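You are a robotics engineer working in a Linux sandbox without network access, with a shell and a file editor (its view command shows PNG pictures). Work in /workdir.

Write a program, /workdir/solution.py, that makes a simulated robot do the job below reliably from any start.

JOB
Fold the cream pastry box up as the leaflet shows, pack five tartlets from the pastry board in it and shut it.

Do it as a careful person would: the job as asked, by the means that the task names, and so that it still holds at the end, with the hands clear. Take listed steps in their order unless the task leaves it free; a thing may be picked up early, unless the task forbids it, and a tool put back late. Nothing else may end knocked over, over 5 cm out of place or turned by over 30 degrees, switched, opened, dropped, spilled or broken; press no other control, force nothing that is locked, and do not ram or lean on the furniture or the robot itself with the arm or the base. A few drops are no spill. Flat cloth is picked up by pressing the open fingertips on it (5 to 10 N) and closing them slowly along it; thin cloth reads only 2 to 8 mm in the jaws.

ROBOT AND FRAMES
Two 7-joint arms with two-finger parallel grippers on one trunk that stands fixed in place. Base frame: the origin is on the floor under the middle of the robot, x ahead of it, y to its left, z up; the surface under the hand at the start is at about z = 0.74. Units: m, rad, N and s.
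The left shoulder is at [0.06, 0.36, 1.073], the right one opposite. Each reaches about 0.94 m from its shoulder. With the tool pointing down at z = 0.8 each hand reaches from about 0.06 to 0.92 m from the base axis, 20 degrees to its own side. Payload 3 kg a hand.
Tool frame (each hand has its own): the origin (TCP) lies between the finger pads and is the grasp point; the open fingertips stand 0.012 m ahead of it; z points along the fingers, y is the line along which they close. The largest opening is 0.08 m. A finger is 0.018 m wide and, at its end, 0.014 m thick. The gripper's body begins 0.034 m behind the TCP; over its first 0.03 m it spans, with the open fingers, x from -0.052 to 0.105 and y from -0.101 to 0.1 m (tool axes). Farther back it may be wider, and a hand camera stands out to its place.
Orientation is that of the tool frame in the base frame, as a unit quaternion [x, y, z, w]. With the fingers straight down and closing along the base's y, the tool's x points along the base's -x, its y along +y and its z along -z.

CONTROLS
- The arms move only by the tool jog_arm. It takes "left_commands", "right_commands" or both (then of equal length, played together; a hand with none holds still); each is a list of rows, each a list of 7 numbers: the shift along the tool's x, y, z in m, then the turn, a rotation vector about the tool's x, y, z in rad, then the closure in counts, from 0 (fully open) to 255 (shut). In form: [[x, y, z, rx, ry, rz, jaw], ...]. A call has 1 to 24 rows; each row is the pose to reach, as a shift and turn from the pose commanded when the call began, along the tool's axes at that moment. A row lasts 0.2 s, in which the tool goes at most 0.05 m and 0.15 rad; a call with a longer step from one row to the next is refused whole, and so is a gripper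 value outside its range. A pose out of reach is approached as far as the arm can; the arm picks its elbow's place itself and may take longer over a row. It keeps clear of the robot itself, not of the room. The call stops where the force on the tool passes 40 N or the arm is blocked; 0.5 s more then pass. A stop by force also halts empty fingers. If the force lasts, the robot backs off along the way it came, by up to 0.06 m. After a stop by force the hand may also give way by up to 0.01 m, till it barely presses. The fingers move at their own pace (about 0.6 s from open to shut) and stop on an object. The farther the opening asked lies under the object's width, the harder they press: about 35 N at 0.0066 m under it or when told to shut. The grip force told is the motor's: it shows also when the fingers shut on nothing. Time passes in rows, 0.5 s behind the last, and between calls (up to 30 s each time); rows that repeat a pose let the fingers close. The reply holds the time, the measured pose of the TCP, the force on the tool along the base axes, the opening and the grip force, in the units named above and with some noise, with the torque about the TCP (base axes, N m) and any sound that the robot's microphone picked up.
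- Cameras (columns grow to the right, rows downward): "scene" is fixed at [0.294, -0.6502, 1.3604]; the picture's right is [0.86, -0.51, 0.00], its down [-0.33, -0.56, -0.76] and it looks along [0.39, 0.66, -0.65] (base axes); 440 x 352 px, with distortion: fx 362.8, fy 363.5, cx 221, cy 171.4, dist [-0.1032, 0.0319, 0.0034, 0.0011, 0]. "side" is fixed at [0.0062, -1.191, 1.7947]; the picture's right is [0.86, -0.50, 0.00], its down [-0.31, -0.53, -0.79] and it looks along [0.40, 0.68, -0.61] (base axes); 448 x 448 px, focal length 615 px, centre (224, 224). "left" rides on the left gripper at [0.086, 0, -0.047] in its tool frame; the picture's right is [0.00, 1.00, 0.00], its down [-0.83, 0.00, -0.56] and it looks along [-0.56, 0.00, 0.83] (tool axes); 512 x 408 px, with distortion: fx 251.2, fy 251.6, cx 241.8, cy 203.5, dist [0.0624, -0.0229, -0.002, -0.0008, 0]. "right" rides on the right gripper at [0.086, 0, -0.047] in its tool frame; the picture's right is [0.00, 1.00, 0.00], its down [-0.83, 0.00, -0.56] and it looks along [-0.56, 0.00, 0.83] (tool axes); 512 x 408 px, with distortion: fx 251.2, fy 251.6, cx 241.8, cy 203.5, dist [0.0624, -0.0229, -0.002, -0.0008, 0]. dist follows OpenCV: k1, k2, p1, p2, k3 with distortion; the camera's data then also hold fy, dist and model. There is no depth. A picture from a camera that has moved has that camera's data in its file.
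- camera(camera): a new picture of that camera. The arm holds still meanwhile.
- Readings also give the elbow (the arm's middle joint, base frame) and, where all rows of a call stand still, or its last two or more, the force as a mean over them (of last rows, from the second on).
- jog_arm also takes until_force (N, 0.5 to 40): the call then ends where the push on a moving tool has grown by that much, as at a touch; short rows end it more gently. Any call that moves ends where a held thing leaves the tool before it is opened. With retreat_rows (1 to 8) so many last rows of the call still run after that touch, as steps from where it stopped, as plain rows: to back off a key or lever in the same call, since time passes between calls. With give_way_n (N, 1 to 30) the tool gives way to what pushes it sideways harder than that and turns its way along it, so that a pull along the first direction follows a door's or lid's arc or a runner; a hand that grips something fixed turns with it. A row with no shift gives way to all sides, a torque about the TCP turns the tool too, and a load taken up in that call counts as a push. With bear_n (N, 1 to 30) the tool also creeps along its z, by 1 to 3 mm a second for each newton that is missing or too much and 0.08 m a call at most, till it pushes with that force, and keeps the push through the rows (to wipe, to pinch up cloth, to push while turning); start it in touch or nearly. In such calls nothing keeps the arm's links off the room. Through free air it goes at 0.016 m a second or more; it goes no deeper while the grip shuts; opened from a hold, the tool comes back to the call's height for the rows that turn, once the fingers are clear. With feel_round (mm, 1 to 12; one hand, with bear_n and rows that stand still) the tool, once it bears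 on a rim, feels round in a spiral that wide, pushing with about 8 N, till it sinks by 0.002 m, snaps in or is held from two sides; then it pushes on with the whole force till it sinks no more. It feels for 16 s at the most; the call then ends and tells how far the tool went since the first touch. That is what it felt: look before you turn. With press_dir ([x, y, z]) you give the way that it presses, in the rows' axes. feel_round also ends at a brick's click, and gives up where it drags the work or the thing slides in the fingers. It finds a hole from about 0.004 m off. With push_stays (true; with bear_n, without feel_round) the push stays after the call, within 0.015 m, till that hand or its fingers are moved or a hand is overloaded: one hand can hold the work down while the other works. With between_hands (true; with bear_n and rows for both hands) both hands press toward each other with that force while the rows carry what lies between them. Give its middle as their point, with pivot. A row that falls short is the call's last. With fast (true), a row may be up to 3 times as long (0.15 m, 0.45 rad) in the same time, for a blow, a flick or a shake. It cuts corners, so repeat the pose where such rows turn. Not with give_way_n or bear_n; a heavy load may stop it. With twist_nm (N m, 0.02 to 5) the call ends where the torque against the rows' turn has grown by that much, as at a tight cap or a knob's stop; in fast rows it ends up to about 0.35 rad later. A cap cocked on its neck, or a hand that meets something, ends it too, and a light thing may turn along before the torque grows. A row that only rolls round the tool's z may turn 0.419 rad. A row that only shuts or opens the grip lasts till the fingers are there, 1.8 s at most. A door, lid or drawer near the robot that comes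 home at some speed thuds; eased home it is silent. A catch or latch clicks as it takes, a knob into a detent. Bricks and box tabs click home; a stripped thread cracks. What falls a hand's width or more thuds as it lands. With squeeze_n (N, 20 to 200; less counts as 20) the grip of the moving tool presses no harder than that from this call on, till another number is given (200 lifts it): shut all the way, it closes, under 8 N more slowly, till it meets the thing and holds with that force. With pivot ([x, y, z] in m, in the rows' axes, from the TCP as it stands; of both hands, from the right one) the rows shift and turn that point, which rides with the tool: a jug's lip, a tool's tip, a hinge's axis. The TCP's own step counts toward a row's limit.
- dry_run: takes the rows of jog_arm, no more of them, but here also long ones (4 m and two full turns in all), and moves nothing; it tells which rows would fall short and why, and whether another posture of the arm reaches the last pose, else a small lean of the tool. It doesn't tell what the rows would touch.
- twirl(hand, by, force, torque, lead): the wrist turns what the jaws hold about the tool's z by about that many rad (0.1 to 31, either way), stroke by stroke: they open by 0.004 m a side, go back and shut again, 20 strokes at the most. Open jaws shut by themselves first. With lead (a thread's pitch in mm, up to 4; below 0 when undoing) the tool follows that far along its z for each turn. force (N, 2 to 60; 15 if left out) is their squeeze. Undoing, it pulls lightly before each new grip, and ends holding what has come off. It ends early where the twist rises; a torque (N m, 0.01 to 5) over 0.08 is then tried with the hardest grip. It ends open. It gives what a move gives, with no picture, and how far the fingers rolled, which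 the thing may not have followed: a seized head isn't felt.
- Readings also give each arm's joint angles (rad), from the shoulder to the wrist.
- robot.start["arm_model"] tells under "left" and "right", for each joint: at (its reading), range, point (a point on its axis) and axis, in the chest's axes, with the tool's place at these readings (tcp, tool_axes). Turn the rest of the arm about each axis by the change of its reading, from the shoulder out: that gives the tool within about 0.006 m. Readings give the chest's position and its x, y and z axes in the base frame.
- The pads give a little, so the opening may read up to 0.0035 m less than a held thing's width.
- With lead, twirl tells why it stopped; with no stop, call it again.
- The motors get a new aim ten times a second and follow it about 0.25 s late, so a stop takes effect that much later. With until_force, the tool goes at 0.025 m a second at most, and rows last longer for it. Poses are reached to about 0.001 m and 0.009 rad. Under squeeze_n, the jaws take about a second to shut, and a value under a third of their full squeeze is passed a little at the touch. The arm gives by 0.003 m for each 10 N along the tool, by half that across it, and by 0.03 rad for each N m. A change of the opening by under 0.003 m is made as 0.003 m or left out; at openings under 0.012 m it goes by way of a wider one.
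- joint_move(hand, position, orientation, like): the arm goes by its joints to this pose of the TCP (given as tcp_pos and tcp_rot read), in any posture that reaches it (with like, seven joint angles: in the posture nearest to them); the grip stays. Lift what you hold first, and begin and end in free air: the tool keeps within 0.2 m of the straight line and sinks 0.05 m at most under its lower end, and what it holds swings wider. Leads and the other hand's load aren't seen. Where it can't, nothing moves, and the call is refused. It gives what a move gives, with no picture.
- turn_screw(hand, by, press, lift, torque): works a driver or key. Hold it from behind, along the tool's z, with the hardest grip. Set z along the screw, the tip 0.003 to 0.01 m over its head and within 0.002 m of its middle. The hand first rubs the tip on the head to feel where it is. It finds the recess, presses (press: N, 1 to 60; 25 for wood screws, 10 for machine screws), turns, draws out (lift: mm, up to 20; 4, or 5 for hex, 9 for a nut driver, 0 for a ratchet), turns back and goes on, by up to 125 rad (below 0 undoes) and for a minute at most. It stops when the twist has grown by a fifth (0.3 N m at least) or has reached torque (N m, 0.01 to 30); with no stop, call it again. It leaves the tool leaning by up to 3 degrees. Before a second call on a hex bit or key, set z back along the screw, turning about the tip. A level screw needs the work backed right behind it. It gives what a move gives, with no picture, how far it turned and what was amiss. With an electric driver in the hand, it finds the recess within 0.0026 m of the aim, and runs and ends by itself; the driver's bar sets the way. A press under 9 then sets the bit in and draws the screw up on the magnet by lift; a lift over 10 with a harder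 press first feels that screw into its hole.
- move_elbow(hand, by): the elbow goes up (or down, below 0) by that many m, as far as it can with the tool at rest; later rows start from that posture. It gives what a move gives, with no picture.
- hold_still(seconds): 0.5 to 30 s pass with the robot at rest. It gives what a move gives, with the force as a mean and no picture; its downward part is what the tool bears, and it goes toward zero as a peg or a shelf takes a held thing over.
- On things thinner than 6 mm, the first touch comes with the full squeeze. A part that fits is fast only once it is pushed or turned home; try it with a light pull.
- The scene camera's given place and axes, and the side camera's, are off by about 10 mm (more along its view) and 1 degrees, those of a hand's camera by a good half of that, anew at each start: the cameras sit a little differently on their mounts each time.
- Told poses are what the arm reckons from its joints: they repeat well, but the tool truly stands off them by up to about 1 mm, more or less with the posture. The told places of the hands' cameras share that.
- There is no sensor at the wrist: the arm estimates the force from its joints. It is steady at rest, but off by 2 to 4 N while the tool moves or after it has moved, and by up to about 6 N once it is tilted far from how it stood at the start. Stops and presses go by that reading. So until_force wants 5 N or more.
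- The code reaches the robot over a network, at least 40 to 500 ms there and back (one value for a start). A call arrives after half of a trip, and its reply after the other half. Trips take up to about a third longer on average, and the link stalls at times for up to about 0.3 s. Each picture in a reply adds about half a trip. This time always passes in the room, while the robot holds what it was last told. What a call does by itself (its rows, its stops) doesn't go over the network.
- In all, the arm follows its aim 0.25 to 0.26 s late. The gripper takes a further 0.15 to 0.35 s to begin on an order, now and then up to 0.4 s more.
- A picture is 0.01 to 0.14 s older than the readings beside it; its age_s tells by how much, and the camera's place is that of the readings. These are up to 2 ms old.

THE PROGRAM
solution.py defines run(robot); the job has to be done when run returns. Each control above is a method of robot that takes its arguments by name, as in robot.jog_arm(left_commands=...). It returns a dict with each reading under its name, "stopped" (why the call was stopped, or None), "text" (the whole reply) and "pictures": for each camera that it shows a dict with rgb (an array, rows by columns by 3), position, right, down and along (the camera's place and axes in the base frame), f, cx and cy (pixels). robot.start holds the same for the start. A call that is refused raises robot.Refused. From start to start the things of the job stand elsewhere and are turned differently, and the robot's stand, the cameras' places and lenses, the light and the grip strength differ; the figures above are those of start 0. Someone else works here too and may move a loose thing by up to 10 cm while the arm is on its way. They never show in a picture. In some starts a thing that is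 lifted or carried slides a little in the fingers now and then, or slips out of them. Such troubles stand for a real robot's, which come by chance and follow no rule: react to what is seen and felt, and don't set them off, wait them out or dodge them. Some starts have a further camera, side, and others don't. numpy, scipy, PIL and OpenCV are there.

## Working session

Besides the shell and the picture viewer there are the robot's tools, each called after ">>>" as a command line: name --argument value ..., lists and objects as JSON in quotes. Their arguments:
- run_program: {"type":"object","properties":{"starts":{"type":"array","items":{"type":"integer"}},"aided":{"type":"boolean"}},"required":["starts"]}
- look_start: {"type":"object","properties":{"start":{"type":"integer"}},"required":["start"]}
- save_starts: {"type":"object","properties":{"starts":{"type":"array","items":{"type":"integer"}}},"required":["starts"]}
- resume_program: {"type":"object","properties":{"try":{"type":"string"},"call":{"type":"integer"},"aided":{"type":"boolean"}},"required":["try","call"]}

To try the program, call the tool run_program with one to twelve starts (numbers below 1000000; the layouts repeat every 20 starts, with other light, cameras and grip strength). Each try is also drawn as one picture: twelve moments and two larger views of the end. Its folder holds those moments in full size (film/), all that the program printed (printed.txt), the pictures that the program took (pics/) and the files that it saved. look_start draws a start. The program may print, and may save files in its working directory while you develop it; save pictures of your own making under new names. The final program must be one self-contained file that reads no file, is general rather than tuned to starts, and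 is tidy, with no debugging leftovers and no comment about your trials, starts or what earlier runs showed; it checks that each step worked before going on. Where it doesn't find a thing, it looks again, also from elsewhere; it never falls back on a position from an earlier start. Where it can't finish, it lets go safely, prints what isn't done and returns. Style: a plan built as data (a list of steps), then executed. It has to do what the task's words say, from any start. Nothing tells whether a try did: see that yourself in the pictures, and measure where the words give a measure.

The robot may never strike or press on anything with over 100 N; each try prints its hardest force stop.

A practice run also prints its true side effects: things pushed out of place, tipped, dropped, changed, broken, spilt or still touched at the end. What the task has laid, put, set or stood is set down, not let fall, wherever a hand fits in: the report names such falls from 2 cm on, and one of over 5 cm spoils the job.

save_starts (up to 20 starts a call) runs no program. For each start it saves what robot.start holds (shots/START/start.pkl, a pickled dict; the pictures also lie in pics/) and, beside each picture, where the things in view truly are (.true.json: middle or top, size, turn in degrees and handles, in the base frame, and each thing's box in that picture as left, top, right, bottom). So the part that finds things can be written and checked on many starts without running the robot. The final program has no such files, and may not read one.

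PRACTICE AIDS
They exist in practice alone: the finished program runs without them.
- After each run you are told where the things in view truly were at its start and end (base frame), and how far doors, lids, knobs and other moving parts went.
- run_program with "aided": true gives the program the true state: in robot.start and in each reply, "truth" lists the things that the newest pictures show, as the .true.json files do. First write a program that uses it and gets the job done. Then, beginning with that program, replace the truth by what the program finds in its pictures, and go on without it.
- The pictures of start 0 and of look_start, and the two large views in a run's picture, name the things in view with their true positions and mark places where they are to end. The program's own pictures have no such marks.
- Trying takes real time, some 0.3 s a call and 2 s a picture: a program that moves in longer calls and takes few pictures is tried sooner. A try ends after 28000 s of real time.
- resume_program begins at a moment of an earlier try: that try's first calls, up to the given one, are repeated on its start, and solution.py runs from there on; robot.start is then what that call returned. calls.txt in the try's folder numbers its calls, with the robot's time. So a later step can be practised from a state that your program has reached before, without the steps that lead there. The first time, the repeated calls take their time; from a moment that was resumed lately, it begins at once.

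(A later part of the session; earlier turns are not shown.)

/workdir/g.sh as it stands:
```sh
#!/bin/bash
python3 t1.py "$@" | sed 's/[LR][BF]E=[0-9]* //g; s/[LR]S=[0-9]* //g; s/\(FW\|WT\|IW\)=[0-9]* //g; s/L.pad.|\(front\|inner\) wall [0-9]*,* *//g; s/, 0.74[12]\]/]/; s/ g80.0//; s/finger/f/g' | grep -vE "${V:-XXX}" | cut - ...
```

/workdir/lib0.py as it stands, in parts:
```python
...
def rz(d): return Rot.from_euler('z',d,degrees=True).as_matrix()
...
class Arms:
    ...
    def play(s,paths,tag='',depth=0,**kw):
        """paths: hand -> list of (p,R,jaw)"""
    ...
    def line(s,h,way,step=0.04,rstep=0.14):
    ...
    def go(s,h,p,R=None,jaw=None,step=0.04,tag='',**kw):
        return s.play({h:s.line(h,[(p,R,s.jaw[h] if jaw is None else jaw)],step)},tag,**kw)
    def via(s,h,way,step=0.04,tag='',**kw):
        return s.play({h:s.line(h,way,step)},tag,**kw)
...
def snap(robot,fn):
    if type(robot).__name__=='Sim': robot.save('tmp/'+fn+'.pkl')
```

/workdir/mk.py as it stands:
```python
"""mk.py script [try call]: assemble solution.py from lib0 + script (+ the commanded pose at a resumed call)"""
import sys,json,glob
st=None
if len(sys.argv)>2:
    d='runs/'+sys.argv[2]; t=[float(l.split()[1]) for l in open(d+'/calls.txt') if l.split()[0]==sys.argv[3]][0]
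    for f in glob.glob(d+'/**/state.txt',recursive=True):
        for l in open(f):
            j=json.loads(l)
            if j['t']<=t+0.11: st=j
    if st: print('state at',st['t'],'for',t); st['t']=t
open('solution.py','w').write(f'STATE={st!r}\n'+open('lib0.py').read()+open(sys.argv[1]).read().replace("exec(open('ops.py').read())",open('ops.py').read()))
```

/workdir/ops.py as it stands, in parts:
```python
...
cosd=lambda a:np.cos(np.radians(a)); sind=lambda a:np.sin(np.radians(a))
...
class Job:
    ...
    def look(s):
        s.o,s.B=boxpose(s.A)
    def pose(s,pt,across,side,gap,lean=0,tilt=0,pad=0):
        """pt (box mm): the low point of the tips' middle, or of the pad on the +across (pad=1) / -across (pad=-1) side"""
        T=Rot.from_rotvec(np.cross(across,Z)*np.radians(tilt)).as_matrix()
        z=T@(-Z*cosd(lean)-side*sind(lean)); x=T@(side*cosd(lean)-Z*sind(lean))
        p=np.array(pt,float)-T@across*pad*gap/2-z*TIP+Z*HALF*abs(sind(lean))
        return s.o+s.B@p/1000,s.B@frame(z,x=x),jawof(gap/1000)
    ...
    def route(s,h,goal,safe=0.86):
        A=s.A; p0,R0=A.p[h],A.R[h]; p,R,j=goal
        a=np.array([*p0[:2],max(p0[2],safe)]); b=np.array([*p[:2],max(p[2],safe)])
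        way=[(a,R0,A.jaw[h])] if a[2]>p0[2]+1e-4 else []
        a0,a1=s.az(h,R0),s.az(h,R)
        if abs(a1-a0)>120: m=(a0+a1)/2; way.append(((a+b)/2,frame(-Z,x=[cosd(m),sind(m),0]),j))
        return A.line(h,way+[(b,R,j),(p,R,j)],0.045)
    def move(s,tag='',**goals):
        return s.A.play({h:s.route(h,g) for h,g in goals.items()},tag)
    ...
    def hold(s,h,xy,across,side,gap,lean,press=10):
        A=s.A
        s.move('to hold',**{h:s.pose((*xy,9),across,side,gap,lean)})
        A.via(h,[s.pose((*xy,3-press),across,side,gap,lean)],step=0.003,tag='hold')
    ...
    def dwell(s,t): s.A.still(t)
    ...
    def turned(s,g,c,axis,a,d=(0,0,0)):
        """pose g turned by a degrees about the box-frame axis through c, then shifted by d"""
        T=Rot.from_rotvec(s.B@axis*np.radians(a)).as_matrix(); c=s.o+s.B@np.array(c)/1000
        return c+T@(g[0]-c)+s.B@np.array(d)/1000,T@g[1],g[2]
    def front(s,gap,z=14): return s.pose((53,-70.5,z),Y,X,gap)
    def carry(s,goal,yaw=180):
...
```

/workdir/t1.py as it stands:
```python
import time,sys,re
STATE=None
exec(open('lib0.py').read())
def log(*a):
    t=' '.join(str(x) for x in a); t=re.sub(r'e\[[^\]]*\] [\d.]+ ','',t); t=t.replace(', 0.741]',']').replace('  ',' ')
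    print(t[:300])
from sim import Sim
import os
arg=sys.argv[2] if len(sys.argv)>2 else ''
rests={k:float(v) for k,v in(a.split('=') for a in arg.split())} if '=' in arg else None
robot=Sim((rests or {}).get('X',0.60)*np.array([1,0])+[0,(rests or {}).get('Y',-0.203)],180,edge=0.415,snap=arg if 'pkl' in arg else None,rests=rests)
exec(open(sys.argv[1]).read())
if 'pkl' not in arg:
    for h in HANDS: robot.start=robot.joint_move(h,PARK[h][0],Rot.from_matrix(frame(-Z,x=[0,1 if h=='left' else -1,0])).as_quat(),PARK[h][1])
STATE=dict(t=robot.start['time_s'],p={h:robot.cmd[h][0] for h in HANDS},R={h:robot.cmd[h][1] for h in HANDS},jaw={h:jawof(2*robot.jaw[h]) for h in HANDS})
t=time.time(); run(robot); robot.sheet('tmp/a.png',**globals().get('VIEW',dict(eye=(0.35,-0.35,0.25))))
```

View /workdir/tmp/b.png

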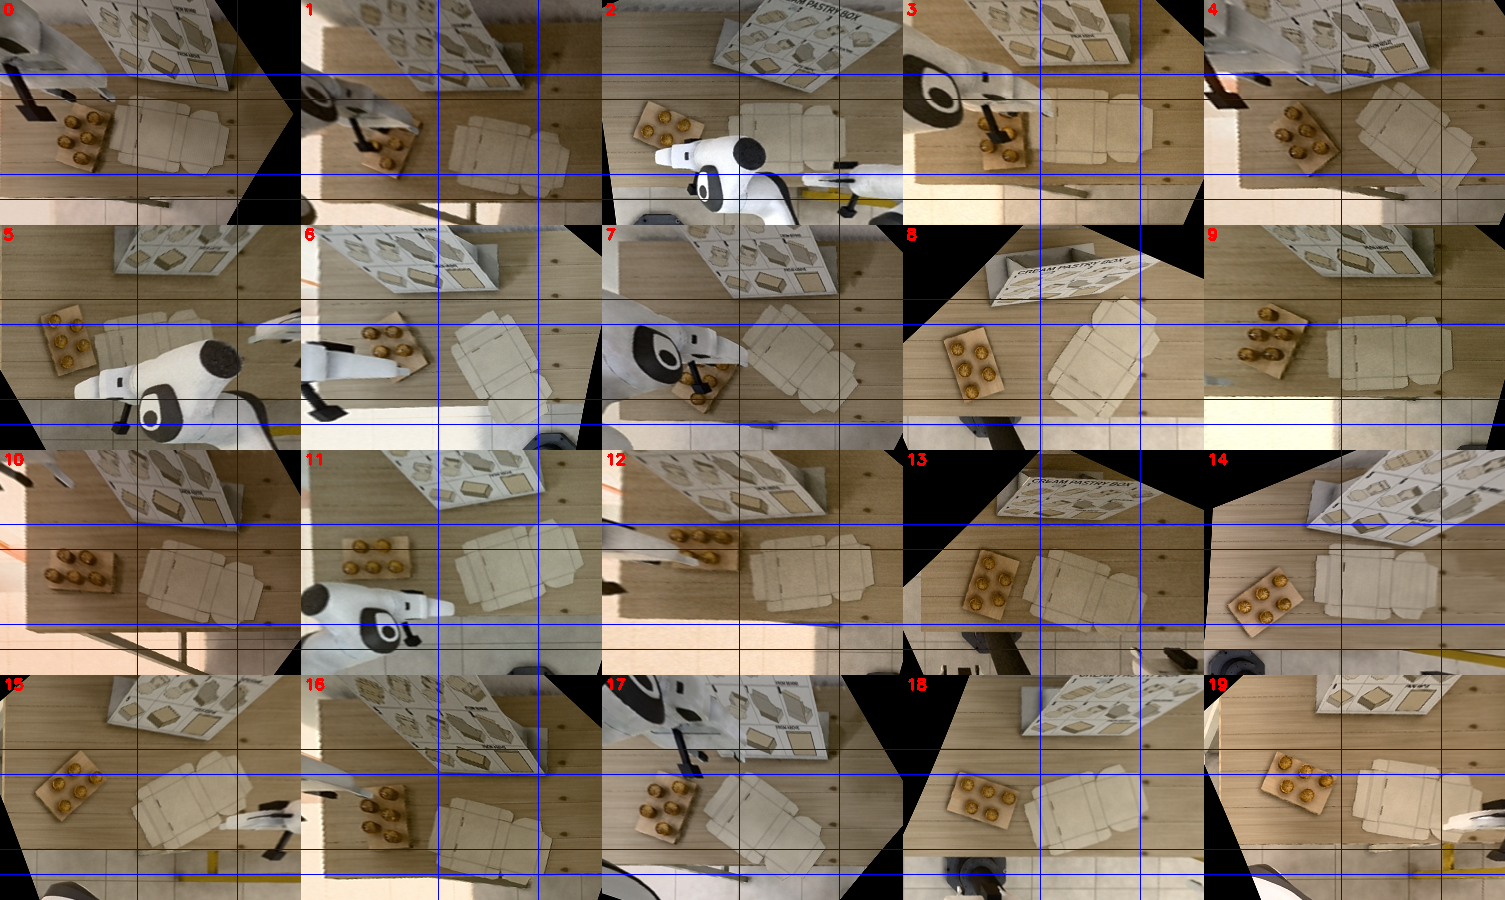

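```bash
cd /workdir; python3 - <<'E'
s=open('ops.py').read()
i=s.index('    def front(s,gap')
s=s[:i]+'''    def side_grip(s,gap=0,z=24,lean=30): return s.pose((96.5,-42,z),X,-Y,gap,lean)
    def take_side(s):
        A=s.A; s.look(); s.move(left=s.side_grip(36,70)); A.via('left',[s.side_grip(36)]+[s.side_grip(g) for g in(20,12,0,0,0)],step=0.015,tag='take')
    def free_side(s):
        s.A.via('left',[s.side_grip(24)]*4+[s.pose((96.5,-110,75),X,-Y,24,30),s.pose((96.5,-190,110),X,-Y,24,30)],step=0.02,tag='let go')
    def carry(s,goal,yaw=180):
        A=s.A; A.go('left',A.p['left']+Z*0.004,tag='up'); s.o=np.array([*goal,s.o[2]]); s.B=rz(yaw)
        A.via('left',[s.side_grip(0,28),s.side_grip()],step=0.012,tag='carry')
    def behind(s,y,z,lean=28):
        """the front corner of the open fingertips at (y, z)"""
        return s.pose((0,y+8.7*cosd(lean),z-17*max(0,sind(lean))),X,Y,80,lean)
    def on_lid(s,b,k,r,off=1.5):
        """point of the outer face r along the lid, with the back wall at b and the lid crease at k"""
        return np.array([74+48*cosd(b)+r*cosd(b+k)+off*sind(b+k),1.5+48*sind(b)+r*sind(b+k)-off*cosd(b+k)])
    def lid_up(s,L,k0=0,top=40):
        A=s.A; h='right'; f=np.array([sind(28),cosd(28)])
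        tip=lambda a:s.turned(s.side_grip(),(0,-75.5,0),X,a)
        edge=lambda b,e:s.behind(*(s.on_lid(b,k0,L)-f*e))
        y,z=s.on_lid(9-k0*0.75,k0,L)-f*24
        A.play({'left':[tip(a) for a in np.linspace(0,9,5)],h:s.route(h,s.behind(y+35,40))},'tip')
        A.via(h,[s.behind(y+30,z),s.behind(y,z)],step=0.008,tag='under')
        A.play({'left':[tip(a) for a in np.linspace(8,0,9)]},'catch')
        A.via(h,[edge(b-k0*0.75,24-(b-9)/5) for b in range(12,63,5)],step=0.02,tag='lid up')
        A.via(h,[s.behind(*s.on_lid(b-k0*0.75,k0,L-14)) for b in range(66,91,6)],step=0.02,tag='lid up')
        A.via(h,[s.behind(*s.on_lid(90,k,L-14)) for k in np.linspace(max(k0,8),top,6)],step=0.02,tag='lid over')
    def lid_back(s):
        A=s.A; h='right'; s.dwell(2)
        front=lambda b,k,r=160:s.behind(*(s.on_lid(b,k,r,-1.5)-(17,0)),0)
        A.via(h,[s.behind(*s.on_lid(b,k,164)) for b,k in((90,25),(75,20),(55,18),(40,18))]+[s.behind(225,240,0),s.behind(90,255,0),front(62,22)],step=0.035,tag='round')
        A.via(h,[front(b,k) for b,k in((52,18),(42,15),(32,12),(22,9),(12,6),(4,4),(0,2),(0,0.5))],step=0.03,tag='lid back'); s.dwell(3)
        A.via(h,[front(b,k) for b,k in((0,6),(6,14),(10,24))],step=0.03,tag='off')
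    def hold_lid(s,x,y,z): return s.pose((x,y,z),X,-Y,80,22)
    def wing(s,sx,end=154):
        A=s.A; h='right'; u=X*sx; L=40; r=31; hold=lambda z:s.hold_lid(-24*sx,160,z)
        at=lambda r,z,t=0,l=12:s.pose((sx*(92+r),226,z),u,Y,80,l,t,pad=1)
        lean=lambda t:24*np.clip((85-t)/50,0,1)
        arc=lambda t:at(L*cosd(t)+1.5*sind(t)-8*sind(lean(t))-lean(t)/10,1.5+L*sind(t)-8*cosd(lean(t)),-lean(t)) if t<=90 else at(r*cosd(t)+1.5*sind(t),1.5+r*sind(t)-1.5*cosd(t))
        s.move('to wing',left=hold(40),right=at(L+18,30,-24)); A.via(h,[at(L+10,8,-24),arc(19)],step=0.008,tag='under')
        A.play({'left':A.line('left',[hold(19)],0.008)+[hold(z) for z in range(16,-8,-3)]},'catch')
        A.via(h,[arc(t) for t in range(25,91,5)],step=0.008,tag='wing up')
        A.via(h,[arc(t) for t in np.linspace(98,end,9)],step=0.008,tag='wing over'); s.dwell(6)
        A.via(h,[at(r*cosd(end)+8,r*sind(end)+10),at(4,L+2),at(22,L+14)],step=0.012,tag='off')
        A.via('left',[hold(40)],step=0.008,tag='lift')
    def flap(s,end=170):
        A=s.A; h='right'; L=40; r=31; hold=lambda z:s.hold_lid(20,176,z)
        at=lambda r,z,l=24:s.pose((-20,260+r+8.7*cosd(l),z-17*sind(l)),X,Y,12,l)
        arc=lambda t:at(L*cosd(t)+1.5*sind(t)-4-np.clip(80-t,0,45)/12,1.5+L*sind(t)-9) if t<=66 else at(r*cosd(t)+1.5*sind(t),1.5+r*sind(t)-1.5*cosd(t)+max(0,t-150)/4)
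        s.move('to flap',left=hold(45),right=at(L+14,50)); A.via(h,[at(L+12,13),arc(30)],step=0.008,tag='under')
        A.play({'left':A.line('left',[hold(22)],0.008)+[hold(z) for z in range(19,-8,-3)]},'catch')
        A.via(h,[arc(t) for t in range(36,121,6)],step=0.008,tag='flap up')
        A.via(h,[arc(t) for t in np.linspace(126,end,10)],step=0.008,tag='flap over'); s.dwell(7)
        A.via(h,[arc(t) for t in(150,130,110,90)]+[at(25,35),at(35,60)],step=0.012,tag='off')
        A.via('left',[hold(45)],step=0.008,tag='lift')
    def shut(s):
        A=s.A; h='right'
        at=lambda k,r,dz=0:s.behind(*(s.on_lid(90,k,r)+(0,dz+max(0,k-62)/3.6)))
        A.via(h,[at(k,124) for k in(44,48)],step=0.01,tag='wings in'); s.free_side()
        for k,r in((54,125),(60,125),(66,124),(72,122),(78,121),(82,121),(86,124),(88,126),(90,127)): A.via(h,[at(k,r)],step=0.004,tag=f'shut{k}')
        for dz in(-2,-4,-6): A.via(h,[at(90,127,dz)],step=0.002,tag=f'press{dz}')
        A.via(h,[at(90,127,12),at(90,127,60)],step=0.008,tag='off'); s.dwell(3)
'''
open('ops.py','w').write(s)
E
cat > e3.py <<'E'
exec(open('ops.py').read())
VIEW=dict(eye=(0.45,0.2,0.15),at=(0,0.12,0.08))
def run(robot):
    s=Job(robot); A=s.A
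    s.take_side(); s.carry((0.59,-0.10)); s.lid_up(178); s.lid_back(); s.free_side(); snap(robot,'lidup')
    for sx in(-1,1): s.look(); s.wing(sx)
    s.look(); s.flap(); snap(robot,'wings')
E
time V="still|lift" ./g.sh e3.py tmp/tray.pkl
```

```text
state restored
[55.0] l: F[-0. -0. 0.] g36.0 | box [0.528, -0.134] 180.0 t0 {}
[57.3] take l: F[ 0.2 -0.1 -0. ] g2.8 | box [0.528, -0.134] 180.0 t0 {L.pada|right side 35, L.padb|right side 34}
[58.0] up l: F[ 0. -0.1 -0.5] g2.8 | box [0.528, -0.134, 0.744] 180.0 t1 {L.pada|right side 35, L.padb|right side 35}
[59.9] carry l: F[-0.3 0.1 0.1] g2.8 | box [0.59, -0.1] 179.9 t0 {L.pada|right side 35, L.padb|right side 35}
[61.6] tip l: F[-0. -0.2 -0.1] g2.8 r: F[0. 0. 0.] | box [0.59, -0.099, 0.752] 179.9 t8 BW=-1 lid=-1 {L.pada|right side 35, L.padb|right side 35, L.fa|inner wall 1}
[63.7] under r: F[ 0. -0. 0.] | box [0.59, -0.099, 0.752] 179.8 t8 BW=-1 lid=-1 {L.pada|right side 35, L.padb|right side 35, L.fa|inner wall 2}
[66.0] catch l: F[-0.2 0.7 0.2] g2.8 | box [0.59, -0.1] 180.0 t0 BW=5 lid=5 LF=1 {L.pada|right side 35, L.padb|right side 35, L.fa|inner wall 2, R.fb|lid flap 0, R.fa|lid flap 0}
[70.1] lid up r: F[ 0.3 -1.1 -0.6] | box [0.59, -0.102, 0.748] -180.0 t5 BW=42 lid=18 LF=1 {L.pada|right side 35, L.padb|right side 35, R.fa|lid flap 1, R.fb|lid flap 1}
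[72.4] lid up r: F[ 0.3 -1.2 0.3] | box [0.59, -0.102, 0.747] -179.9 t5 BW=72 lid=18 LF=1 {L.pada|right side 35, L.padb|right side 35, R.fa|lid flap 1, R.fb|lid flap 1, R.pada|lid flap 1, R.padb|lid flap 1}
[74.3] lid over r: F[ 0. -1.2 0.7] | box [0.59, -0.102, 0.747] -179.9 t4 BW=90 lid=37 LF=1 {L.pada|right side 35, L.padb|right side 35, R.pada|lid flap 1, R.padb|lid flap 0}
[79.2] round r: F[0. 0. 0.] | box [0.59, -0.101, 0.744] 179.9 t2 BW=44 lid=13 {L.pada|right side 35, L.padb|right side 35, R.pada|lid flap 1}
[82.5] lid back r: F[-0.  0.5 0.5] | box [0.59, -0.1] 179.8 t0 BW=1 {L.pada|right side 35, L.padb|right side 35, R.pada|lid flap 1, R.padb|lid flap 0, R.fa|lid flap 0, R.fb|lid flap 1, L.fa|inner wall 1}
[84.6] off r: F[-0. -0. -0.] | box [0.59, -0.1] 179.9 t0 BW=5 lid=9 {L.pada|right side 35, L.padb|right side 35}
[87.9] let go l: F[ 0. -0. -0.] g24.0 | box [0.591, -0.087] 176.5 t0 BW=5 lid=9 {L.pada|right side 2, L.padb|right side 2, L.fa|inner wall 1}
[90.4] to wing l: F[-0. 0. 0.] r: F[ 0. 0. -0.] g80.0 | box [0.591, -0.087] 176.5 t0 BW=5 lid=9 {}
[92.1] under r: F[ 0. -0. 0.] | box [0.591, -0.087] 176.5 t0 BW=5 lid=9 {}
[94.8] catch l: F[-0.3 -2. 19.7] | box [0.591, -0.087, 0.757] 176.6 t9 BW=4 LLW=23 lid=5 {L.pada|lid 10, L.padb|lid 10, R.padb|left lid wing 5}
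[98.1] wing up r: F[ 3.7 -0.4 -0.7] g80.3 | box [0.591, -0.087, 0.757] 176.5 t9 BW=4 LLW=87 lid=5 {L.pada|lid 10, L.padb|lid 10, R.padb|left lid wing 4}
[100.4] wing over r: F[ 1.7 -0.2 4.6] g80.2 | box [0.591, -0.087, 0.757] 176.5 t9 BW=4 LLW=149 lid=5 {L.pada|lid 10, L.padb|lid 10, R.padb|left lid wing 5}
[102.7] off r: F[-0. 0. -0.] | box [0.591, -0.087, 0.757] 176.5 t9 BW=4 LLW=88 lid=5 {L.pada|lid 10, L.padb|lid 10, R.padb|left lid wing 4}
[106.7] to wing l: F[ 0. 0. -0.] r: F[ 0. -0. 0.] g80.0 | box [0.591, -0.086] 176.5 t0 BW=5 LLW=88 lid=9 CLEAR 3 block block CLEAR 7 block block {}
[108.4] under r: F[-0. 0. 0.] | box [0.591, -0.086] 176.5 t0 BW=5 LLW=88 lid=9 {}
[111.1] catch l: F[ 0.1 -2. 19.6] | box [0.591, -0.087, 0.757] 176.3 t9 BW=4 LLW=88 lid=5 RLW=23 {L.pada|lid 10, L.padb|lid 10, R.pada|right lid wing 6}
[114.4] wing up r: F[-3.7 0. -0.8] g80.3 | box [0.591, -0.086, 0.757] 176.4 t9 BW=4 LLW=88 lid=5 RLW=87 {L.pada|lid 10, L.padb|lid 10, R.pada|right lid wing 4}
[116.7] wing over r: F[-1.7 0.  4.7] g80.2 | box [0.591, -0.086, 0.757] 176.5 t9 BW=4 LLW=88 lid=5 RLW=149 {L.pada|lid 10, L.padb|lid 10, R.pada|right lid wing 5}
[119.0] off r: F[ 0. -0. -0.] | box [0.591, -0.086, 0.757] 176.5 t9 BW=4 LLW=88 lid=5 RLW=88 {L.pada|lid 10, L.padb|lid 10, R.pada|right lid wing 4}
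[122.8] to flap l: F[-0. -0. 0.] r: F[-0. 0. 0.] g12.0 | box [0.591, -0.085] 176.5 t0 BW=6 LLW=88 lid=9 RLW=88 {}
[125.1] under r: F[-0. -0. 0.] g12.0 | box [0.591, -0.085] 176.5 t0 BW=6 LLW=88 lid=9 RLW=88 {}
[128.0] catch l: F[-0.1 -2. 19.6] | box [0.591, -0.086, 0.756] 176.5 t8 BW=4 LLW=88 lid=5 LF=35 RLW=88 {L.pada|lid 11, L.padb|lid 11, R.fa|lid flap 6, R.fb|lid flap 2}
[131.5] flap up r: F[ 0.3 -7.8 -0.7] g11.9 | box [0.59, -0.084, 0.756] 176.8 t8 BW=4 LLW=88 lid=5 LF=111 RLW=88 {L.pada|lid 11, L.padb|lid 11, R.fa|lid flap 4, R.fb|lid flap 3, R.pada|lid flap 6, R.padb|lid flap 3}
[134.0] flap over r: F[-0.1 -5.3 5.4] g12.0 | box [0.59, -0.084, 0.757] 176.8 t9 BW=4 LLW=88 lid=5 LF=154 RLW=88 {L.pada|lid 10, L.padb|lid 10, R.pada|lid flap 6, R.padb|lid flap 3, R.fa|lid flap 4, R.fb|lid flap 2}
[136.9] off r: F[ 0. 0. -0.] g12.0 | box [0.59, -0.084, 0.757] 176.9 t9 BW=4 LLW=88 lid=5 LF=92 RLW=88 {L.pada|lid 10, L.padb|lid 10, R.fa|lid flap 1, R.pada|lid flap 4, R.fb|lid flap 0, R.padb|lid flap 2}
real	0m9.486s
user	0m9.503s
sys	0m0.085s
```

```bash
cd /workdir; python3 - <<'E'
s=open('ops.py').read()
s=s.replace("s.pose((96.5,-42,z),X,-Y,gap,lean)","s.pose((96.5,-33,z),X,-Y,gap,lean)")
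s=s.replace("[s.side_grip(24)]*4+[s.pose((96.5,-110,75),X,-Y,24,30),s.pose((96.5,-190,110),X,-Y,24,30)]","[s.side_grip(24,22)]*4+[s.pose((96.5,y,z),X,-Y,24,30) for y,z in((-52,60),(-80,70),(-190,110))]")
s=s.replace("A.play({'left':[tip(a) for a in np.linspace(8,0,9)]},'catch')","A.play({'left':[tip(a) for a in np.linspace(8,0,9)]+[s.side_grip(0,22),s.side_grip(0,20)]},'catch')")
s=s.replace("s.move(left=s.side_grip(36,70)); A.via('left',[s.side_grip(36)]","s.move(left=s.side_grip(36,72)); A.via('left',[s.side_grip(36)]")
s=s.replace("at(r*cosd(t)+1.5*sind(t),1.5+r*sind(t)-1.5*cosd(t)+max(0,t-150)/4)","at(r*cosd(t)+1.5*sind(t)-max(0,t-140)*0.55,1.5+r*sind(t)-1.5*cosd(t)+max(0,t-140)/8)")
s=s.replace("def flap(s,end=170)","def flap(s,end=174)")
s=s.replace("s.hold_lid(-24*sx,160,z)","s.hold_lid(-24*sx,156,z)")
open('ops.py','w').write(s)
E
cat > e4.py <<'E'
exec(open('ops.py').read())
VIEW=dict(eye=(-0.45,-0.1,0.2),at=(0,0.04,0.07))
def run(robot):
    s=Job(robot); A=s.A
    s.take_side(); s.lid_up(139.5,9); s.shut(); snap(robot,'shut')
E
V="still|lift|under|catch|wing up|^.{0,8} l:|to " ./g.sh e3.py tmp/tray.pkl | sed 's/L.pad.|[a-z ]* [0-9]*,* *//g'; ./g.sh e4.py tmp/wings.pkl | sed 's/L.pad.|right side [0-9]*,* *//g'
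```

```text
state restored
[57.3] take l: F[ 0.2 -0.1 -0. ] g2.8 | box [0.528, -0.134] 180.0 t0 {}
[58.0] up l: F[ 0. -0. -0.5] g2.8 | box [0.528, -0.134, 0.744] 180.0 t1 {}
[59.9] carry l: F[-0.2 0.1 0. ] g2.8 | box [0.59, -0.1] 179.9 t0 {}
[61.6] tip l: F[-0.1 -0.2 -0.1] g2.8 r: F[0. 0. 0.] | box [0.59, -0.099, 0.752] 179.8 t8 BW=-1 lid=-1 {}
[70.5] lid up r: F[ 0. -0.6 -1.3] | box [0.59, -0.099] -179.9 t0 BW=47 lid=18 LF=2 {R.fa|lid flap 1, R.fb|lid flap 0}
[72.8] lid up r: F[-0.1 -1.1 -0.1] | box [0.59, -0.099] -179.8 t0 BW=75 lid=18 LF=2 {R.fa|lid flap 1, R.pada|lid flap 1}
[74.7] lid over r: F[-0.2 -0.6 1.3] | box [0.59, -0.099] -179.8 t0 BW=90 lid=39 LF=2 {R.pada|lid flap 1}
[79.6] round r: F[-0. 0. 0.] | box [0.59, -0.099] -179.9 t0 BW=44 lid=14 {R.pada|lid flap 1}
[82.9] lid back r: F[-0.1 0.5 0.5] | box [0.59, -0.099] -179.9 t0 BW=1 {R.padb|lid flap 1, R.pada|lid flap 0, R.fa|lid flap 1, R.fb|lid flap 0}
[85.0] off r: F[-0. -0. -0.] | box [0.59, -0.099] -179.9 t0 BW=7 lid=9 {}
[88.5] let go l: F[ 0. -0. -0.] g24.0 | box [0.59, -0.099] -179.9 t0 BW=7 lid=9 {}
[101.0] wing over r: F[1.5 0. 4.8] g80.1 | box [0.59, -0.1, 0.758] 180.0 t10 BW=5 LLW=149 lid=5 {R.padb|left lid wing 5}
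[103.3] off r: F[-0. -0. -0.] | box [0.59, -0.1, 0.758] 180.0 t10 BW=5 LLW=88 lid=5 {R.padb|left lid wing 4}
[117.3] wing over r: F[-1.5 -0.  4.8] g80.1 | box [0.59, -0.1, 0.758] -179.8 t10 BW=5 LLW=88 lid=5 RLW=149 {R.pada|right lid wing 5}
[119.6] off r: F[ 0. 0. -0.] | box [0.59, -0.1, 0.758] -179.8 t10 BW=5 LLW=88 lid=5 RLW=88 {R.pada|right lid wing 4}
[132.1] flap up r: F[ 0.8 -7.8 -0.9] g11.9 | box [0.589, -0.098, 0.757] -179.5 t10 BW=5 LLW=88 lid=4 LF=111 RLW=87 {R.fa|lid flap 4, R.fb|lid flap 3, R.pada|lid flap 6, R.padb|lid flap 3}
[134.6] flap over r: F[ 0. -6.9 6.1] g12.0 | box [0.589, -0.097, 0.758] -179.5 t10 BW=5 LLW=88 lid=4 LF=174 RLW=87 CLEAR 7 block block CLEAR 5 block block {R.pada|lid flap 9, R.padb|lid flap 4, R.fa|l
[137.9] off r: F[-0. 0. -0.] g12.0 | box [0.589, -0.098, 0.759] -179.4 t10 BW=5 LLW=88 lid=5 LF=104 RLW=87 {R.pada|lid flap 5, R.padb|lid flap 3, R.fa|lid flap 3, R.fb|lid flap 2}
state restored
[142.2] l: F[-0. 0. 0.] g36.0 | box [0.589, -0.097] -179.5 t0 BW=7 LLW=88 lid=9 LF=104 RLW=87 {}
[144.5] take l: F[ 0.2 -0.1 -0.1] g2.8 | box [0.589, -0.097] -179.5 t0 BW=7 LLW=88 lid=9 LF=104 RLW=87 {}
[146.0] tip l: F[ 0.1 -0.2 -0.1] g2.8 r: F[ 0. -0. 0.] | box [0.589, -0.095, 0.752] -179.6 t8 BW=8 LLW=88 lid=9 LF=104 RLW=87 {}
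[148.3] under r: F[ 0. -0.1 0.1] | box [0.589, -0.095, 0.751] -179.6 t7 BW=9 LLW=88 lid=9 LF=104 RLW=87 {}
[151.0] catch l: F[-0.4 2.4 9.7] g2.8 | box [0.589, -0.095] -179.4 t0 BW=17 LLW=88 lid=13 LF=104 RLW=87 {R.block|lid 0, R.padb|table 0}
[153.7] lid up r: F[ 0. -0.4 -0.6] | box [0.589, -0.096] -179.4 t0 BW=47 LLW=88 lid=20 LF=104 RLW=87 {R.block|lid 0, R.fa|lid 1}
[155.2] lid up r: F[-0. -0.9 -0.5] | box [0.589, -0.096] -179.4 t0 BW=70 LLW=88 lid=26 LF=104 RLW=87 {R.fa|lid 1, R.pada|lid 1}
[157.1] lid over r: F[ 1.3 -9.4 11.9] | box [0.59, -0.095] -179.0 t0 BW=89 LLW=88 lid=38 LF=104 RLW=87 {R.pada|lid 11, R.padb|lid 5, L.block|right lid wing 14}
[158.0] wings in r: F[ 2.5 -27.6 39.7] | box [0.59, -0.093] -178.5 t0 BW=90 LLW=88 lid=38 LF=104 RLW=88 right FORCE 52 row 1 {R.pada|lid 30, R.padb|lid 19, L.block|right lid wing 43}
[161.5] let go l: F[ 0. -0. -0.] g24.0 | box [0.592, -0.087] -173.8 t0 BW=88 LLW=88 lid=46 LF=98 RLW=80 {R.pada|lid 29, L.block|right lid wing 26, L.fa|inner wall 6, R.fa|lid 19, L.body|lid flap 7, L.block|lid
[162.8] shut54 r: F[ 2.2 -13.3 31.8] g79.9 | box [0.592, -0.087, 0.743] -173.9 t1 BW=89 LLW=88 lid=46 LF=98 RLW=79 {R.fa|lid 5, R.pada|lid 31}
[164.1] shut60 r: F[ 2. -23.3 56.5] g80.1 | box [0.592, -0.086, 0.744] -174.0 t2 BW=90 LLW=88 lid=45 LF=98 RLW=79 right FORCE 41 row 0 ..4.. right FORCE 41 row 0 right FORCE 62 row 3 {R.fa|lid 1, R.pada|lid 53, R.padb|lid 5}
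[165.4] shut66 r: F[ -0. -12.  35.4] g80.1 | box [0.592, -0.085] -174.1 t0 BW=92 LLW=88 lid=53 LF=98 RLW=64 right FORCE 68 row 0 ..4.. right FORCE 68 row 0 right FORCE 88 row 3 {R.pada|lid 65, R.padb|lid 18, R.fa|lid 6}
[166.5] shut72 r: F[ 0.2 -18.6 59.9] g80.1 | box [0.591, -0.085] -174.2 t0 BW=93 LLW=88 lid=53 LF=98 RLW=64 right FORCE 45 row 0 ..3.. right FORCE 45 row 0 right FORCE 63 row 2 {R.fa|lid 15, R.pada|lid 34, R.padb|lid 9, R.fb|lid 3
[167.6] shut78 r: F[ 0.2 -23.5 85.4] g80.1 | box [0.591, -0.085] -174.2 t0 BW=93 LLW=88 lid=52 LF=98 RLW=64 right FORCE 72 row 0 ..3.. right FORCE 72 row 0 right FORCE 89 row 2 {R.fa|lid 21, R.pada|lid 40, R.fb|lid 8, R.padb|lid 1
[168.5] shut82 r: F[ 0.3 -26.6 101.9] g80.1 | box [0.591, -0.085] -174.2 t0 BW=94 LLW=88 lid=52 LF=98 RLW=64 right FORCE 97 row 0 right FORCE 106 row 1 {R.fa|lid 25, R.pada|lid 43, R.fb|lid 12, R.padb|lid 20}
[169.6] shut86 r: F[ 0.4 -35.2 117.9] g80.1 | box [0.591, -0.084] -174.2 t0 BW=95 LLW=88 lid=51 LF=98 RLW=64 right FORCE 111 row 0 ..3.. right FORCE 111 row 0 right FORCE 124 row 2 {R.fa|lid 30, R.pada|lid 46, R.fb|lid 16, R.padb|
[170.5] shut88 r: F[ 0.5 -40.1 126. ] g80.1 | box [0.591, -0.084] -174.3 t0 BW=95 LLW=88 lid=51 LF=98 RLW=64 right FORCE 128 row 0 right FORCE 133 row 1 {R.fa|lid 33, R.pada|lid 48, R.fb|lid 19, R.padb|lid 27}
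[171.4] shut90 r: F[ 0.6 -42.8 134.4] g80.1 | box [0.591, -0.084] -174.3 t0 BW=95 LLW=88 lid=51 LF=98 RLW=65 right FORCE 137 row 0 right FORCE 142 row 1 {R.fa|lid 37, R.pada|lid 49, R.fb|lid 22, R.padb|lid 30}
[172.3] press-2 r: F[ 0.8 -43.1 138.5] g80.1 | box [0.591, -0.083] -174.3 t0 BW=95 LLW=88 lid=51 LF=98 RLW=66 right FORCE 143 row 0 right FORCE 145 row 1 {R.fa|lid 38, R.pada|lid 50, R.fb|lid 23, R.padb|lid 31}
[173.2] press-4 r: F[ 0.9 -43.4 142.7] g80.1 | box [0.591, -0.083] -174.3 t0 BW=95 LLW=88 lid=51 LF=98 RLW=66 right FORCE 147 row 0 right FORCE 149 row 1 {R.fa|lid 40, R.pada|lid 50, R.fb|lid 24, R.padb|lid 31}
[174.1] press-6 r: F[ -1.8 -15.2 92.5] g80.1 | box [0.591, -0.083] -174.3 t0 BW=97 LLW=80 lid=63 LF=84 RLW=83 right FORCE 151 row 0 right FORCE 153 row 1 {R.fa|lid 41, R.pada|lid 49, R.fb|lid 25, R.padb|lid 31}
[176.6] off r: F[ 0.1 -0.8 1.1] | box [0.59, -0.056] -179.4 t0 BW=85 LLW=88 lid=58 LF=94 RLW=77 right FORCE 79 row 0 right FORCE 57 row 1 {R.fa|lid 11, R.pada|lid 54, R.fb|lid 2, R.padb|lid 36}
[177.2] still L [0.0, 0.0, -0.0] R [0.1, -0.8, 1.1] box [0.59, -0.056] -179.4 t0 BW=85 LLW=88 lid=58 LF=94 RLW=77 WT=51
```

View /workdir/tmp/a.png

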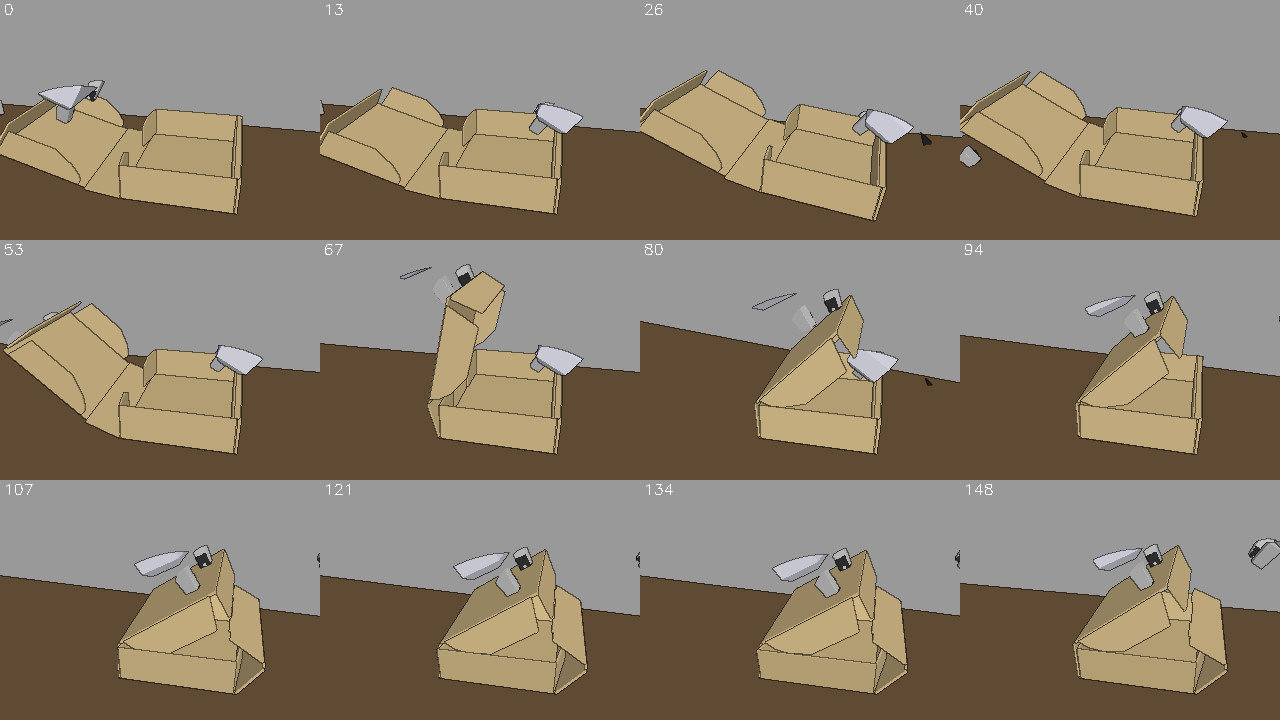

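```bash
cd /workdir; python3 - <<'E'
s=open('ops.py').read()
i=s.index('    def shut(s):')
s=s[:i]+'''    def shut(s,k0=9):
        A=s.A; h='right'; f=np.array([sind(28),cosd(28)]); L=139.5; s.look()
        top=lambda z,y=0:s.pose((0,y-64.5,z),X,-Y,80,30)
        edge=lambda b,e:s.on_lid(b-k0*0.75,k0,L)-f*e
        at=lambda k,r,dz=0:s.behind(*(s.on_lid(90,k,r)+(0,dz+np.clip((k-62)/3.6,0,7.8))))
        y,z=edge(9.5,22)
        s.move('to shut',left=top(60),right=s.behind(y+30,40)); A.via('left',[top(43)],step=0.003,tag='hold')
        A.via(h,[s.behind(y+25,z),s.behind(y,z)],step=0.008,tag='under')
        A.via(h,[s.behind(*edge(b,22-(b-9)/6)) for b in range(12,63,5)],step=0.02,tag='lid up')
        A.via(h,[s.behind(*s.on_lid(b-k0*0.75,k0,124)) for b in range(66,91,6)],step=0.02,tag='lid up')
        A.via(h,[at(k,122) for k in(10,17,24,31,38)],step=0.02,tag='lid over')
        for k,r in((42,123),(46,124),(50,125),(56,126)): A.via(h,[at(k,r)],step=0.004,tag=f'shut{k}')
        A.via('left',[top(56),top(64,-20),top(90,-110)],step=0.01,tag='leave')
        for k,r in((62,125),(68,124),(74,122),(78,121),(82,121),(86,124),(88,126),(90,127)): A.via(h,[at(k,r)],step=0.004,tag=f'shut{k}')
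        for dz in(-2,-4,-6): A.via(h,[at(90,127,dz)],step=0.002,tag=f'press{dz}')
        A.via(h,[at(90,127,12),at(90,127,60)],step=0.008,tag='off'); s.dwell(3)
'''
open('ops.py','w').write(s)
E
sed -i 's/s.take_side(); s.lid_up(139.5,9); s.shut()/s.shut()/' e4.py
./g.sh e4.py tmp/wings.pkl | sed 's/L.pad.|wall top [0-9]*,* *//g'
```

```text
state restored
[142.4] to shut l: F[-0. -0. 0.] r: F[-0. 0. -0.] g80.0 | box [0.589, -0.097] -179.5 t0 BW=7 LLW=88 lid=9 LF=104 RLW=87 {}
[144.1] hold l: F[ 0. -0.2 19.9] | box [0.589, -0.097] -179.5 t0 BW=7 LLW=88 lid=9 LF=104 RLW=87 {}
[146.2] under r: F[ 0. -0.1 0.1] | box [0.589, -0.097] -179.5 t0 BW=7 LLW=88 lid=9 LF=106 RLW=87 {R.block|lid flap 0}
[148.9] lid up r: F[ 0. -0.3 -0.7] | box [0.589, -0.097, 0.744] -179.5 t2 BW=45 LLW=88 lid=19 LF=104 RLW=87 {R.fa|lid 0, R.fb|lid 0}
[150.4] lid up r: F[ 0. -0.9 0.2] | box [0.589, -0.097, 0.743] -179.5 t1 BW=69 LLW=88 lid=27 LF=104 RLW=87 {R.fa|lid 0, R.fb|lid 0, R.pada|lid 1, R.padb|lid 1}
[152.1] lid over r: F[ 0. -0.3 2.4] | box [0.589, -0.097] -179.5 t0 BW=89 LLW=88 lid=39 LF=104 RLW=88 {R.pada|lid 1, R.padb|lid 1}
[153.2] shut42 r: F[ 0. -0.6 1.9] | box [0.589, -0.097] -179.5 t0 BW=90 LLW=88 lid=42 LF=104 RLW=88 {R.pada|lid 1, R.padb|lid 1}
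[154.3] shut46 r: F[ 0. -0.8 1.5] | box [0.589, -0.097] -179.5 t0 BW=90 LLW=88 lid=45 LF=104 RLW=88 {R.pada|lid 1, R.padb|lid 1}
[155.4] shut50 r: F[ 0. -1.1 1.3] | box [0.589, -0.097, 0.743] -179.5 t1 BW=90 LLW=88 lid=49 LF=104 RLW=88 {R.pada|lid 1, R.padb|lid 1}
[156.7] shut56 r: F[ 0. -1.4 1.1] | box [0.589, -0.097, 0.743] -179.5 t1 BW=90 LLW=88 lid=55 LF=104 RLW=88 {R.pada|lid 1, R.padb|lid 1}
[160.2] leave l: F[ 0. -0. -0.] | box [0.589, -0.096, 0.743] -179.5 t1 BW=90 LLW=88 lid=55 LF=104 RLW=88 {R.pada|lid 1, R.padb|lid 1}
[161.5] shut62 r: F[ 0. -1.  1.4] | box [0.589, -0.096] -179.5 t0 BW=90 LLW=88 lid=61 LF=104 RLW=88 {R.pada|lid 1, R.padb|lid 1, R.fa|lid 1, R.fb|lid 1}
[162.6] shut68 r: F[ 0. -0.5 1.9] | box [0.589, -0.095] -179.5 t0 BW=90 LLW=88 lid=67 LF=104 RLW=88 {R.fa|lid 1, R.fb|lid 1, R.pada|lid 1, R.padb|lid 1}
[163.7] shut74 r: F[ 0. -0.1 2. ] | box [0.589, -0.095] -179.5 t0 BW=88 LLW=88 lid=75 LF=104 RLW=88 {R.pada|lid 1, R.padb|lid 1}
[164.6] shut78 r: F[ 0. -0. 2.] | box [0.589, -0.095] -179.5 t0 BW=87 LLW=88 lid=80 LF=104 RLW=88 {R.pada|lid 1, R.padb|lid 1}
[165.5] shut82 r: F[ 0. -0. 2.] | box [0.589, -0.095] -179.5 t0 BW=88 LLW=88 lid=84 LF=104 RLW=88 {R.pada|lid 1, R.padb|lid 1}
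[166.6] shut86 r: F[ 0. -1.2 1.9] | box [0.589, -0.094] -179.5 t0 BW=90 LLW=88 lid=86 LF=104 RLW=88 {R.pada|lid 1, R.padb|lid 1}
[167.5] shut88 r: F[ 0. -1.2 1.9] | box [0.589, -0.092] -179.5 t0 BW=90 LLW=88 lid=88 LF=104 RLW=88 {R.pada|lid 1, R.padb|lid 1}
[168.4] shut90 r: F[ 0. -1.2 2. ] | box [0.589, -0.091] -179.5 t0 BW=90 LLW=88 lid=90 LF=104 RLW=88 {R.pada|lid 1, R.padb|lid 1}
[169.3] press-2 r: F[ 0. -1.  2.2] | box [0.589, -0.091] -179.5 t0 BW=90 LLW=88 lid=91 LF=104 RLW=88 {R.pada|lid 1, R.padb|lid 1}
[170.2] press-4 r: F[ 0. -0.9 2.2] | box [0.589, -0.091] -179.5 t0 BW=90 LLW=88 lid=92 LF=104 RLW=88 {R.pada|lid 1, R.padb|lid 1}
[171.1] press-6 r: F[ 0. -0.8 2.4] | box [0.589, -0.091] -179.5 t0 BW=90 LLW=88 lid=93 LF=104 RLW=88 {R.pada|lid 1, R.padb|lid 1}
[173.6] off r: F[ 0. -0.5 0.5] | box [0.589, -0.064] -179.5 t0 BW=81 LLW=88 lid=65 LF=104 RLW=88 {R.pada|lid 1, R.padb|lid 1, R.fa|lid 0, R.fb|lid 0}
[174.2] still L [0.0, 0.0, -0.0] R [0.0, -0.6, 0.5] box [0.589, -0.064] -179.5 t0 BW=81 LLW=88 lid=65 LF=104 RLW=88 WT=85
```

```bash
cd /workdir
echo "    s.shut()" >> e3.py; python3 mk.py e3.py 043_start0 126
```

```text
state at 281.3 for 281.3
```

>>> resume_program --try "043_start0" --call 126 --aided true

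```text
start 0: the program ran to its end; ended at 442 s after 64 calls; force stops 0; side effects: none; picture: runs/044_start0/film.png
truly, at the start (base frame, m): cream pastry box middle [0.665, -0.058, 0.741], turned 169.0 degrees; tartlet middle [0.637, 0.191, 0.761], turned -83.0 degrees; cream pastry box inside top [0.665, -0.059, 0.743], turned 169.0 degrees; tartlet middle [0.717, 0.164, 0.761], turned -58.0 degrees; tartlet middle [0.557, 0.217, 0.761], turned -108.0 degrees; tartlet middle [0.702, 0.253, 0.761], turned -8.0 degrees; tartlet middle [0.622, 0.28, 0.761], turned -33.0 degrees; cream pastry box back wall middle [0.646, -0.154, 0.741], turned to -0.0 degrees (shut 90.0, open 0.0); cream pastry box right back ear middle [0.528, -0.131, 0.741], turned to 0.0 degrees (shut 90.0, open 0.0); cream pastry box right lid wing middle [0.52, -0.228, 0.741], turned to 0.0 degrees (shut 90.0, open 0.0); cream pastry box lid middle [0.629, -0.246, 0.741], turned to 0.0 degrees (shut 90.0, open 0.0); cream pastry box right side middle [0.546, -0.035, 0.741], turned to 0.0 degrees (shut 90.0, open 0.0); cream pastry box lid flap middle [0.612, -0.333, 0.741], turned to 0.0 degrees (shut 90.0, open 0.0); cream pastry box left back ear middle [0.765, -0.176, 0.741], turned to 0.0 degrees (shut 90.0, open 0.0); cream pastry box left lid wing middle [0.736, -0.269, 0.741], turned to 0.0 degrees (shut 90.0, open 0.0); cream pastry box left side middle [0.783, -0.081, 0.741], turned to 0.0 degrees (shut 90.0, open 0.0)
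truly, at the end (base frame, m): cream pastry box middle [0.592, -0.097, 0.741], turned -180.0 degrees; tartlet middle [0.637, 0.191, 0.761], turned -83.0 degrees; cream pastry box inside top [0.592, -0.099, 0.743], turned -180.0 degrees; tartlet middle [0.717, 0.164, 0.761], turned -58.0 degrees; tartlet middle [0.557, 0.217, 0.761], turned -108.0 degrees; tartlet middle [0.702, 0.253, 0.761], turned -8.0 degrees; tartlet middle [0.622, 0.28, 0.761], turned -33.0 degrees; cream pastry box wall top middle [0.592, -0.026, 0.79], turned to 87.8 degrees (shut 90.0, open 0.0); cream pastry box inner wall middle [0.592, -0.03, 0.766], turned to 91.4 degrees (shut 90.0, open 0.0); cream pastry box front wall middle [0.592, -0.023, 0.766], turned to 89.4 degrees (shut 90.0, open 0.0); cream pastry box left front ear middle [0.66, -0.026, 0.766], turned to 89.6 degrees (shut 90.0, open 0.0); cream pastry box right side middle [0.496, -0.097, 0.766], turned to 90.0 degrees (shut 90.0, open 0.0); cream pastry box left side middle [0.689, -0.097, 0.766], turned to 89.1 degrees (shut 90.0, open 0.0); cream pastry box right back ear middle [0.523, -0.171, 0.765], turned to 84.3 degrees (shut 90.0, open 0.0); cream pastry box left back ear middle [0.663, -0.172, 0.766], turned to 80.5 degrees (shut 90.0, open 0.0); pastry board middle [0.65, 0.229, 0.746], turned -108.0 degrees
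truly, parts that move: cream pastry box back wall turns from 90 (shut) to 0 (open) degrees: -0 at the start, -1.1 to 5.3 on the way, 3.6 at the end; cream pastry box right back ear turns from 90 (shut) to 0 (open) degrees: 0 at the start, 0 to 84.3 on the way, 84.3 at the end; cream pastry box right lid wing turns from 90 (shut) to 0 (open) degrees: 0 at the start, 0 to 145 on the way, 85 at the end; cream pastry box lid turns from 90 (shut) to 0 (open) degrees: 0 at the start, -0.2 to 48.6 on the way, 48.6 at the end; cream pastry box right side turns from 90 (shut) to 0 (open) degrees: 0 at the start, 0 to 90.2 on the way, 90 at the end; cream pastry box lid flap turns from 90 (shut) to 0 (open) degrees: 0 at the start, 0 to 172 on the way, 102.4 at the end; cream pastry box left back ear turns from 90 (shut) to 0 (open) degrees: 0 at the start, 0 to 80.5 on the way, 80.5 at the end; cream pastry box left lid wing turns from 90 (shut) to 0 (open) degrees: 0 at the start, 0 to 144.2 on the way, 84.5 at the end
```

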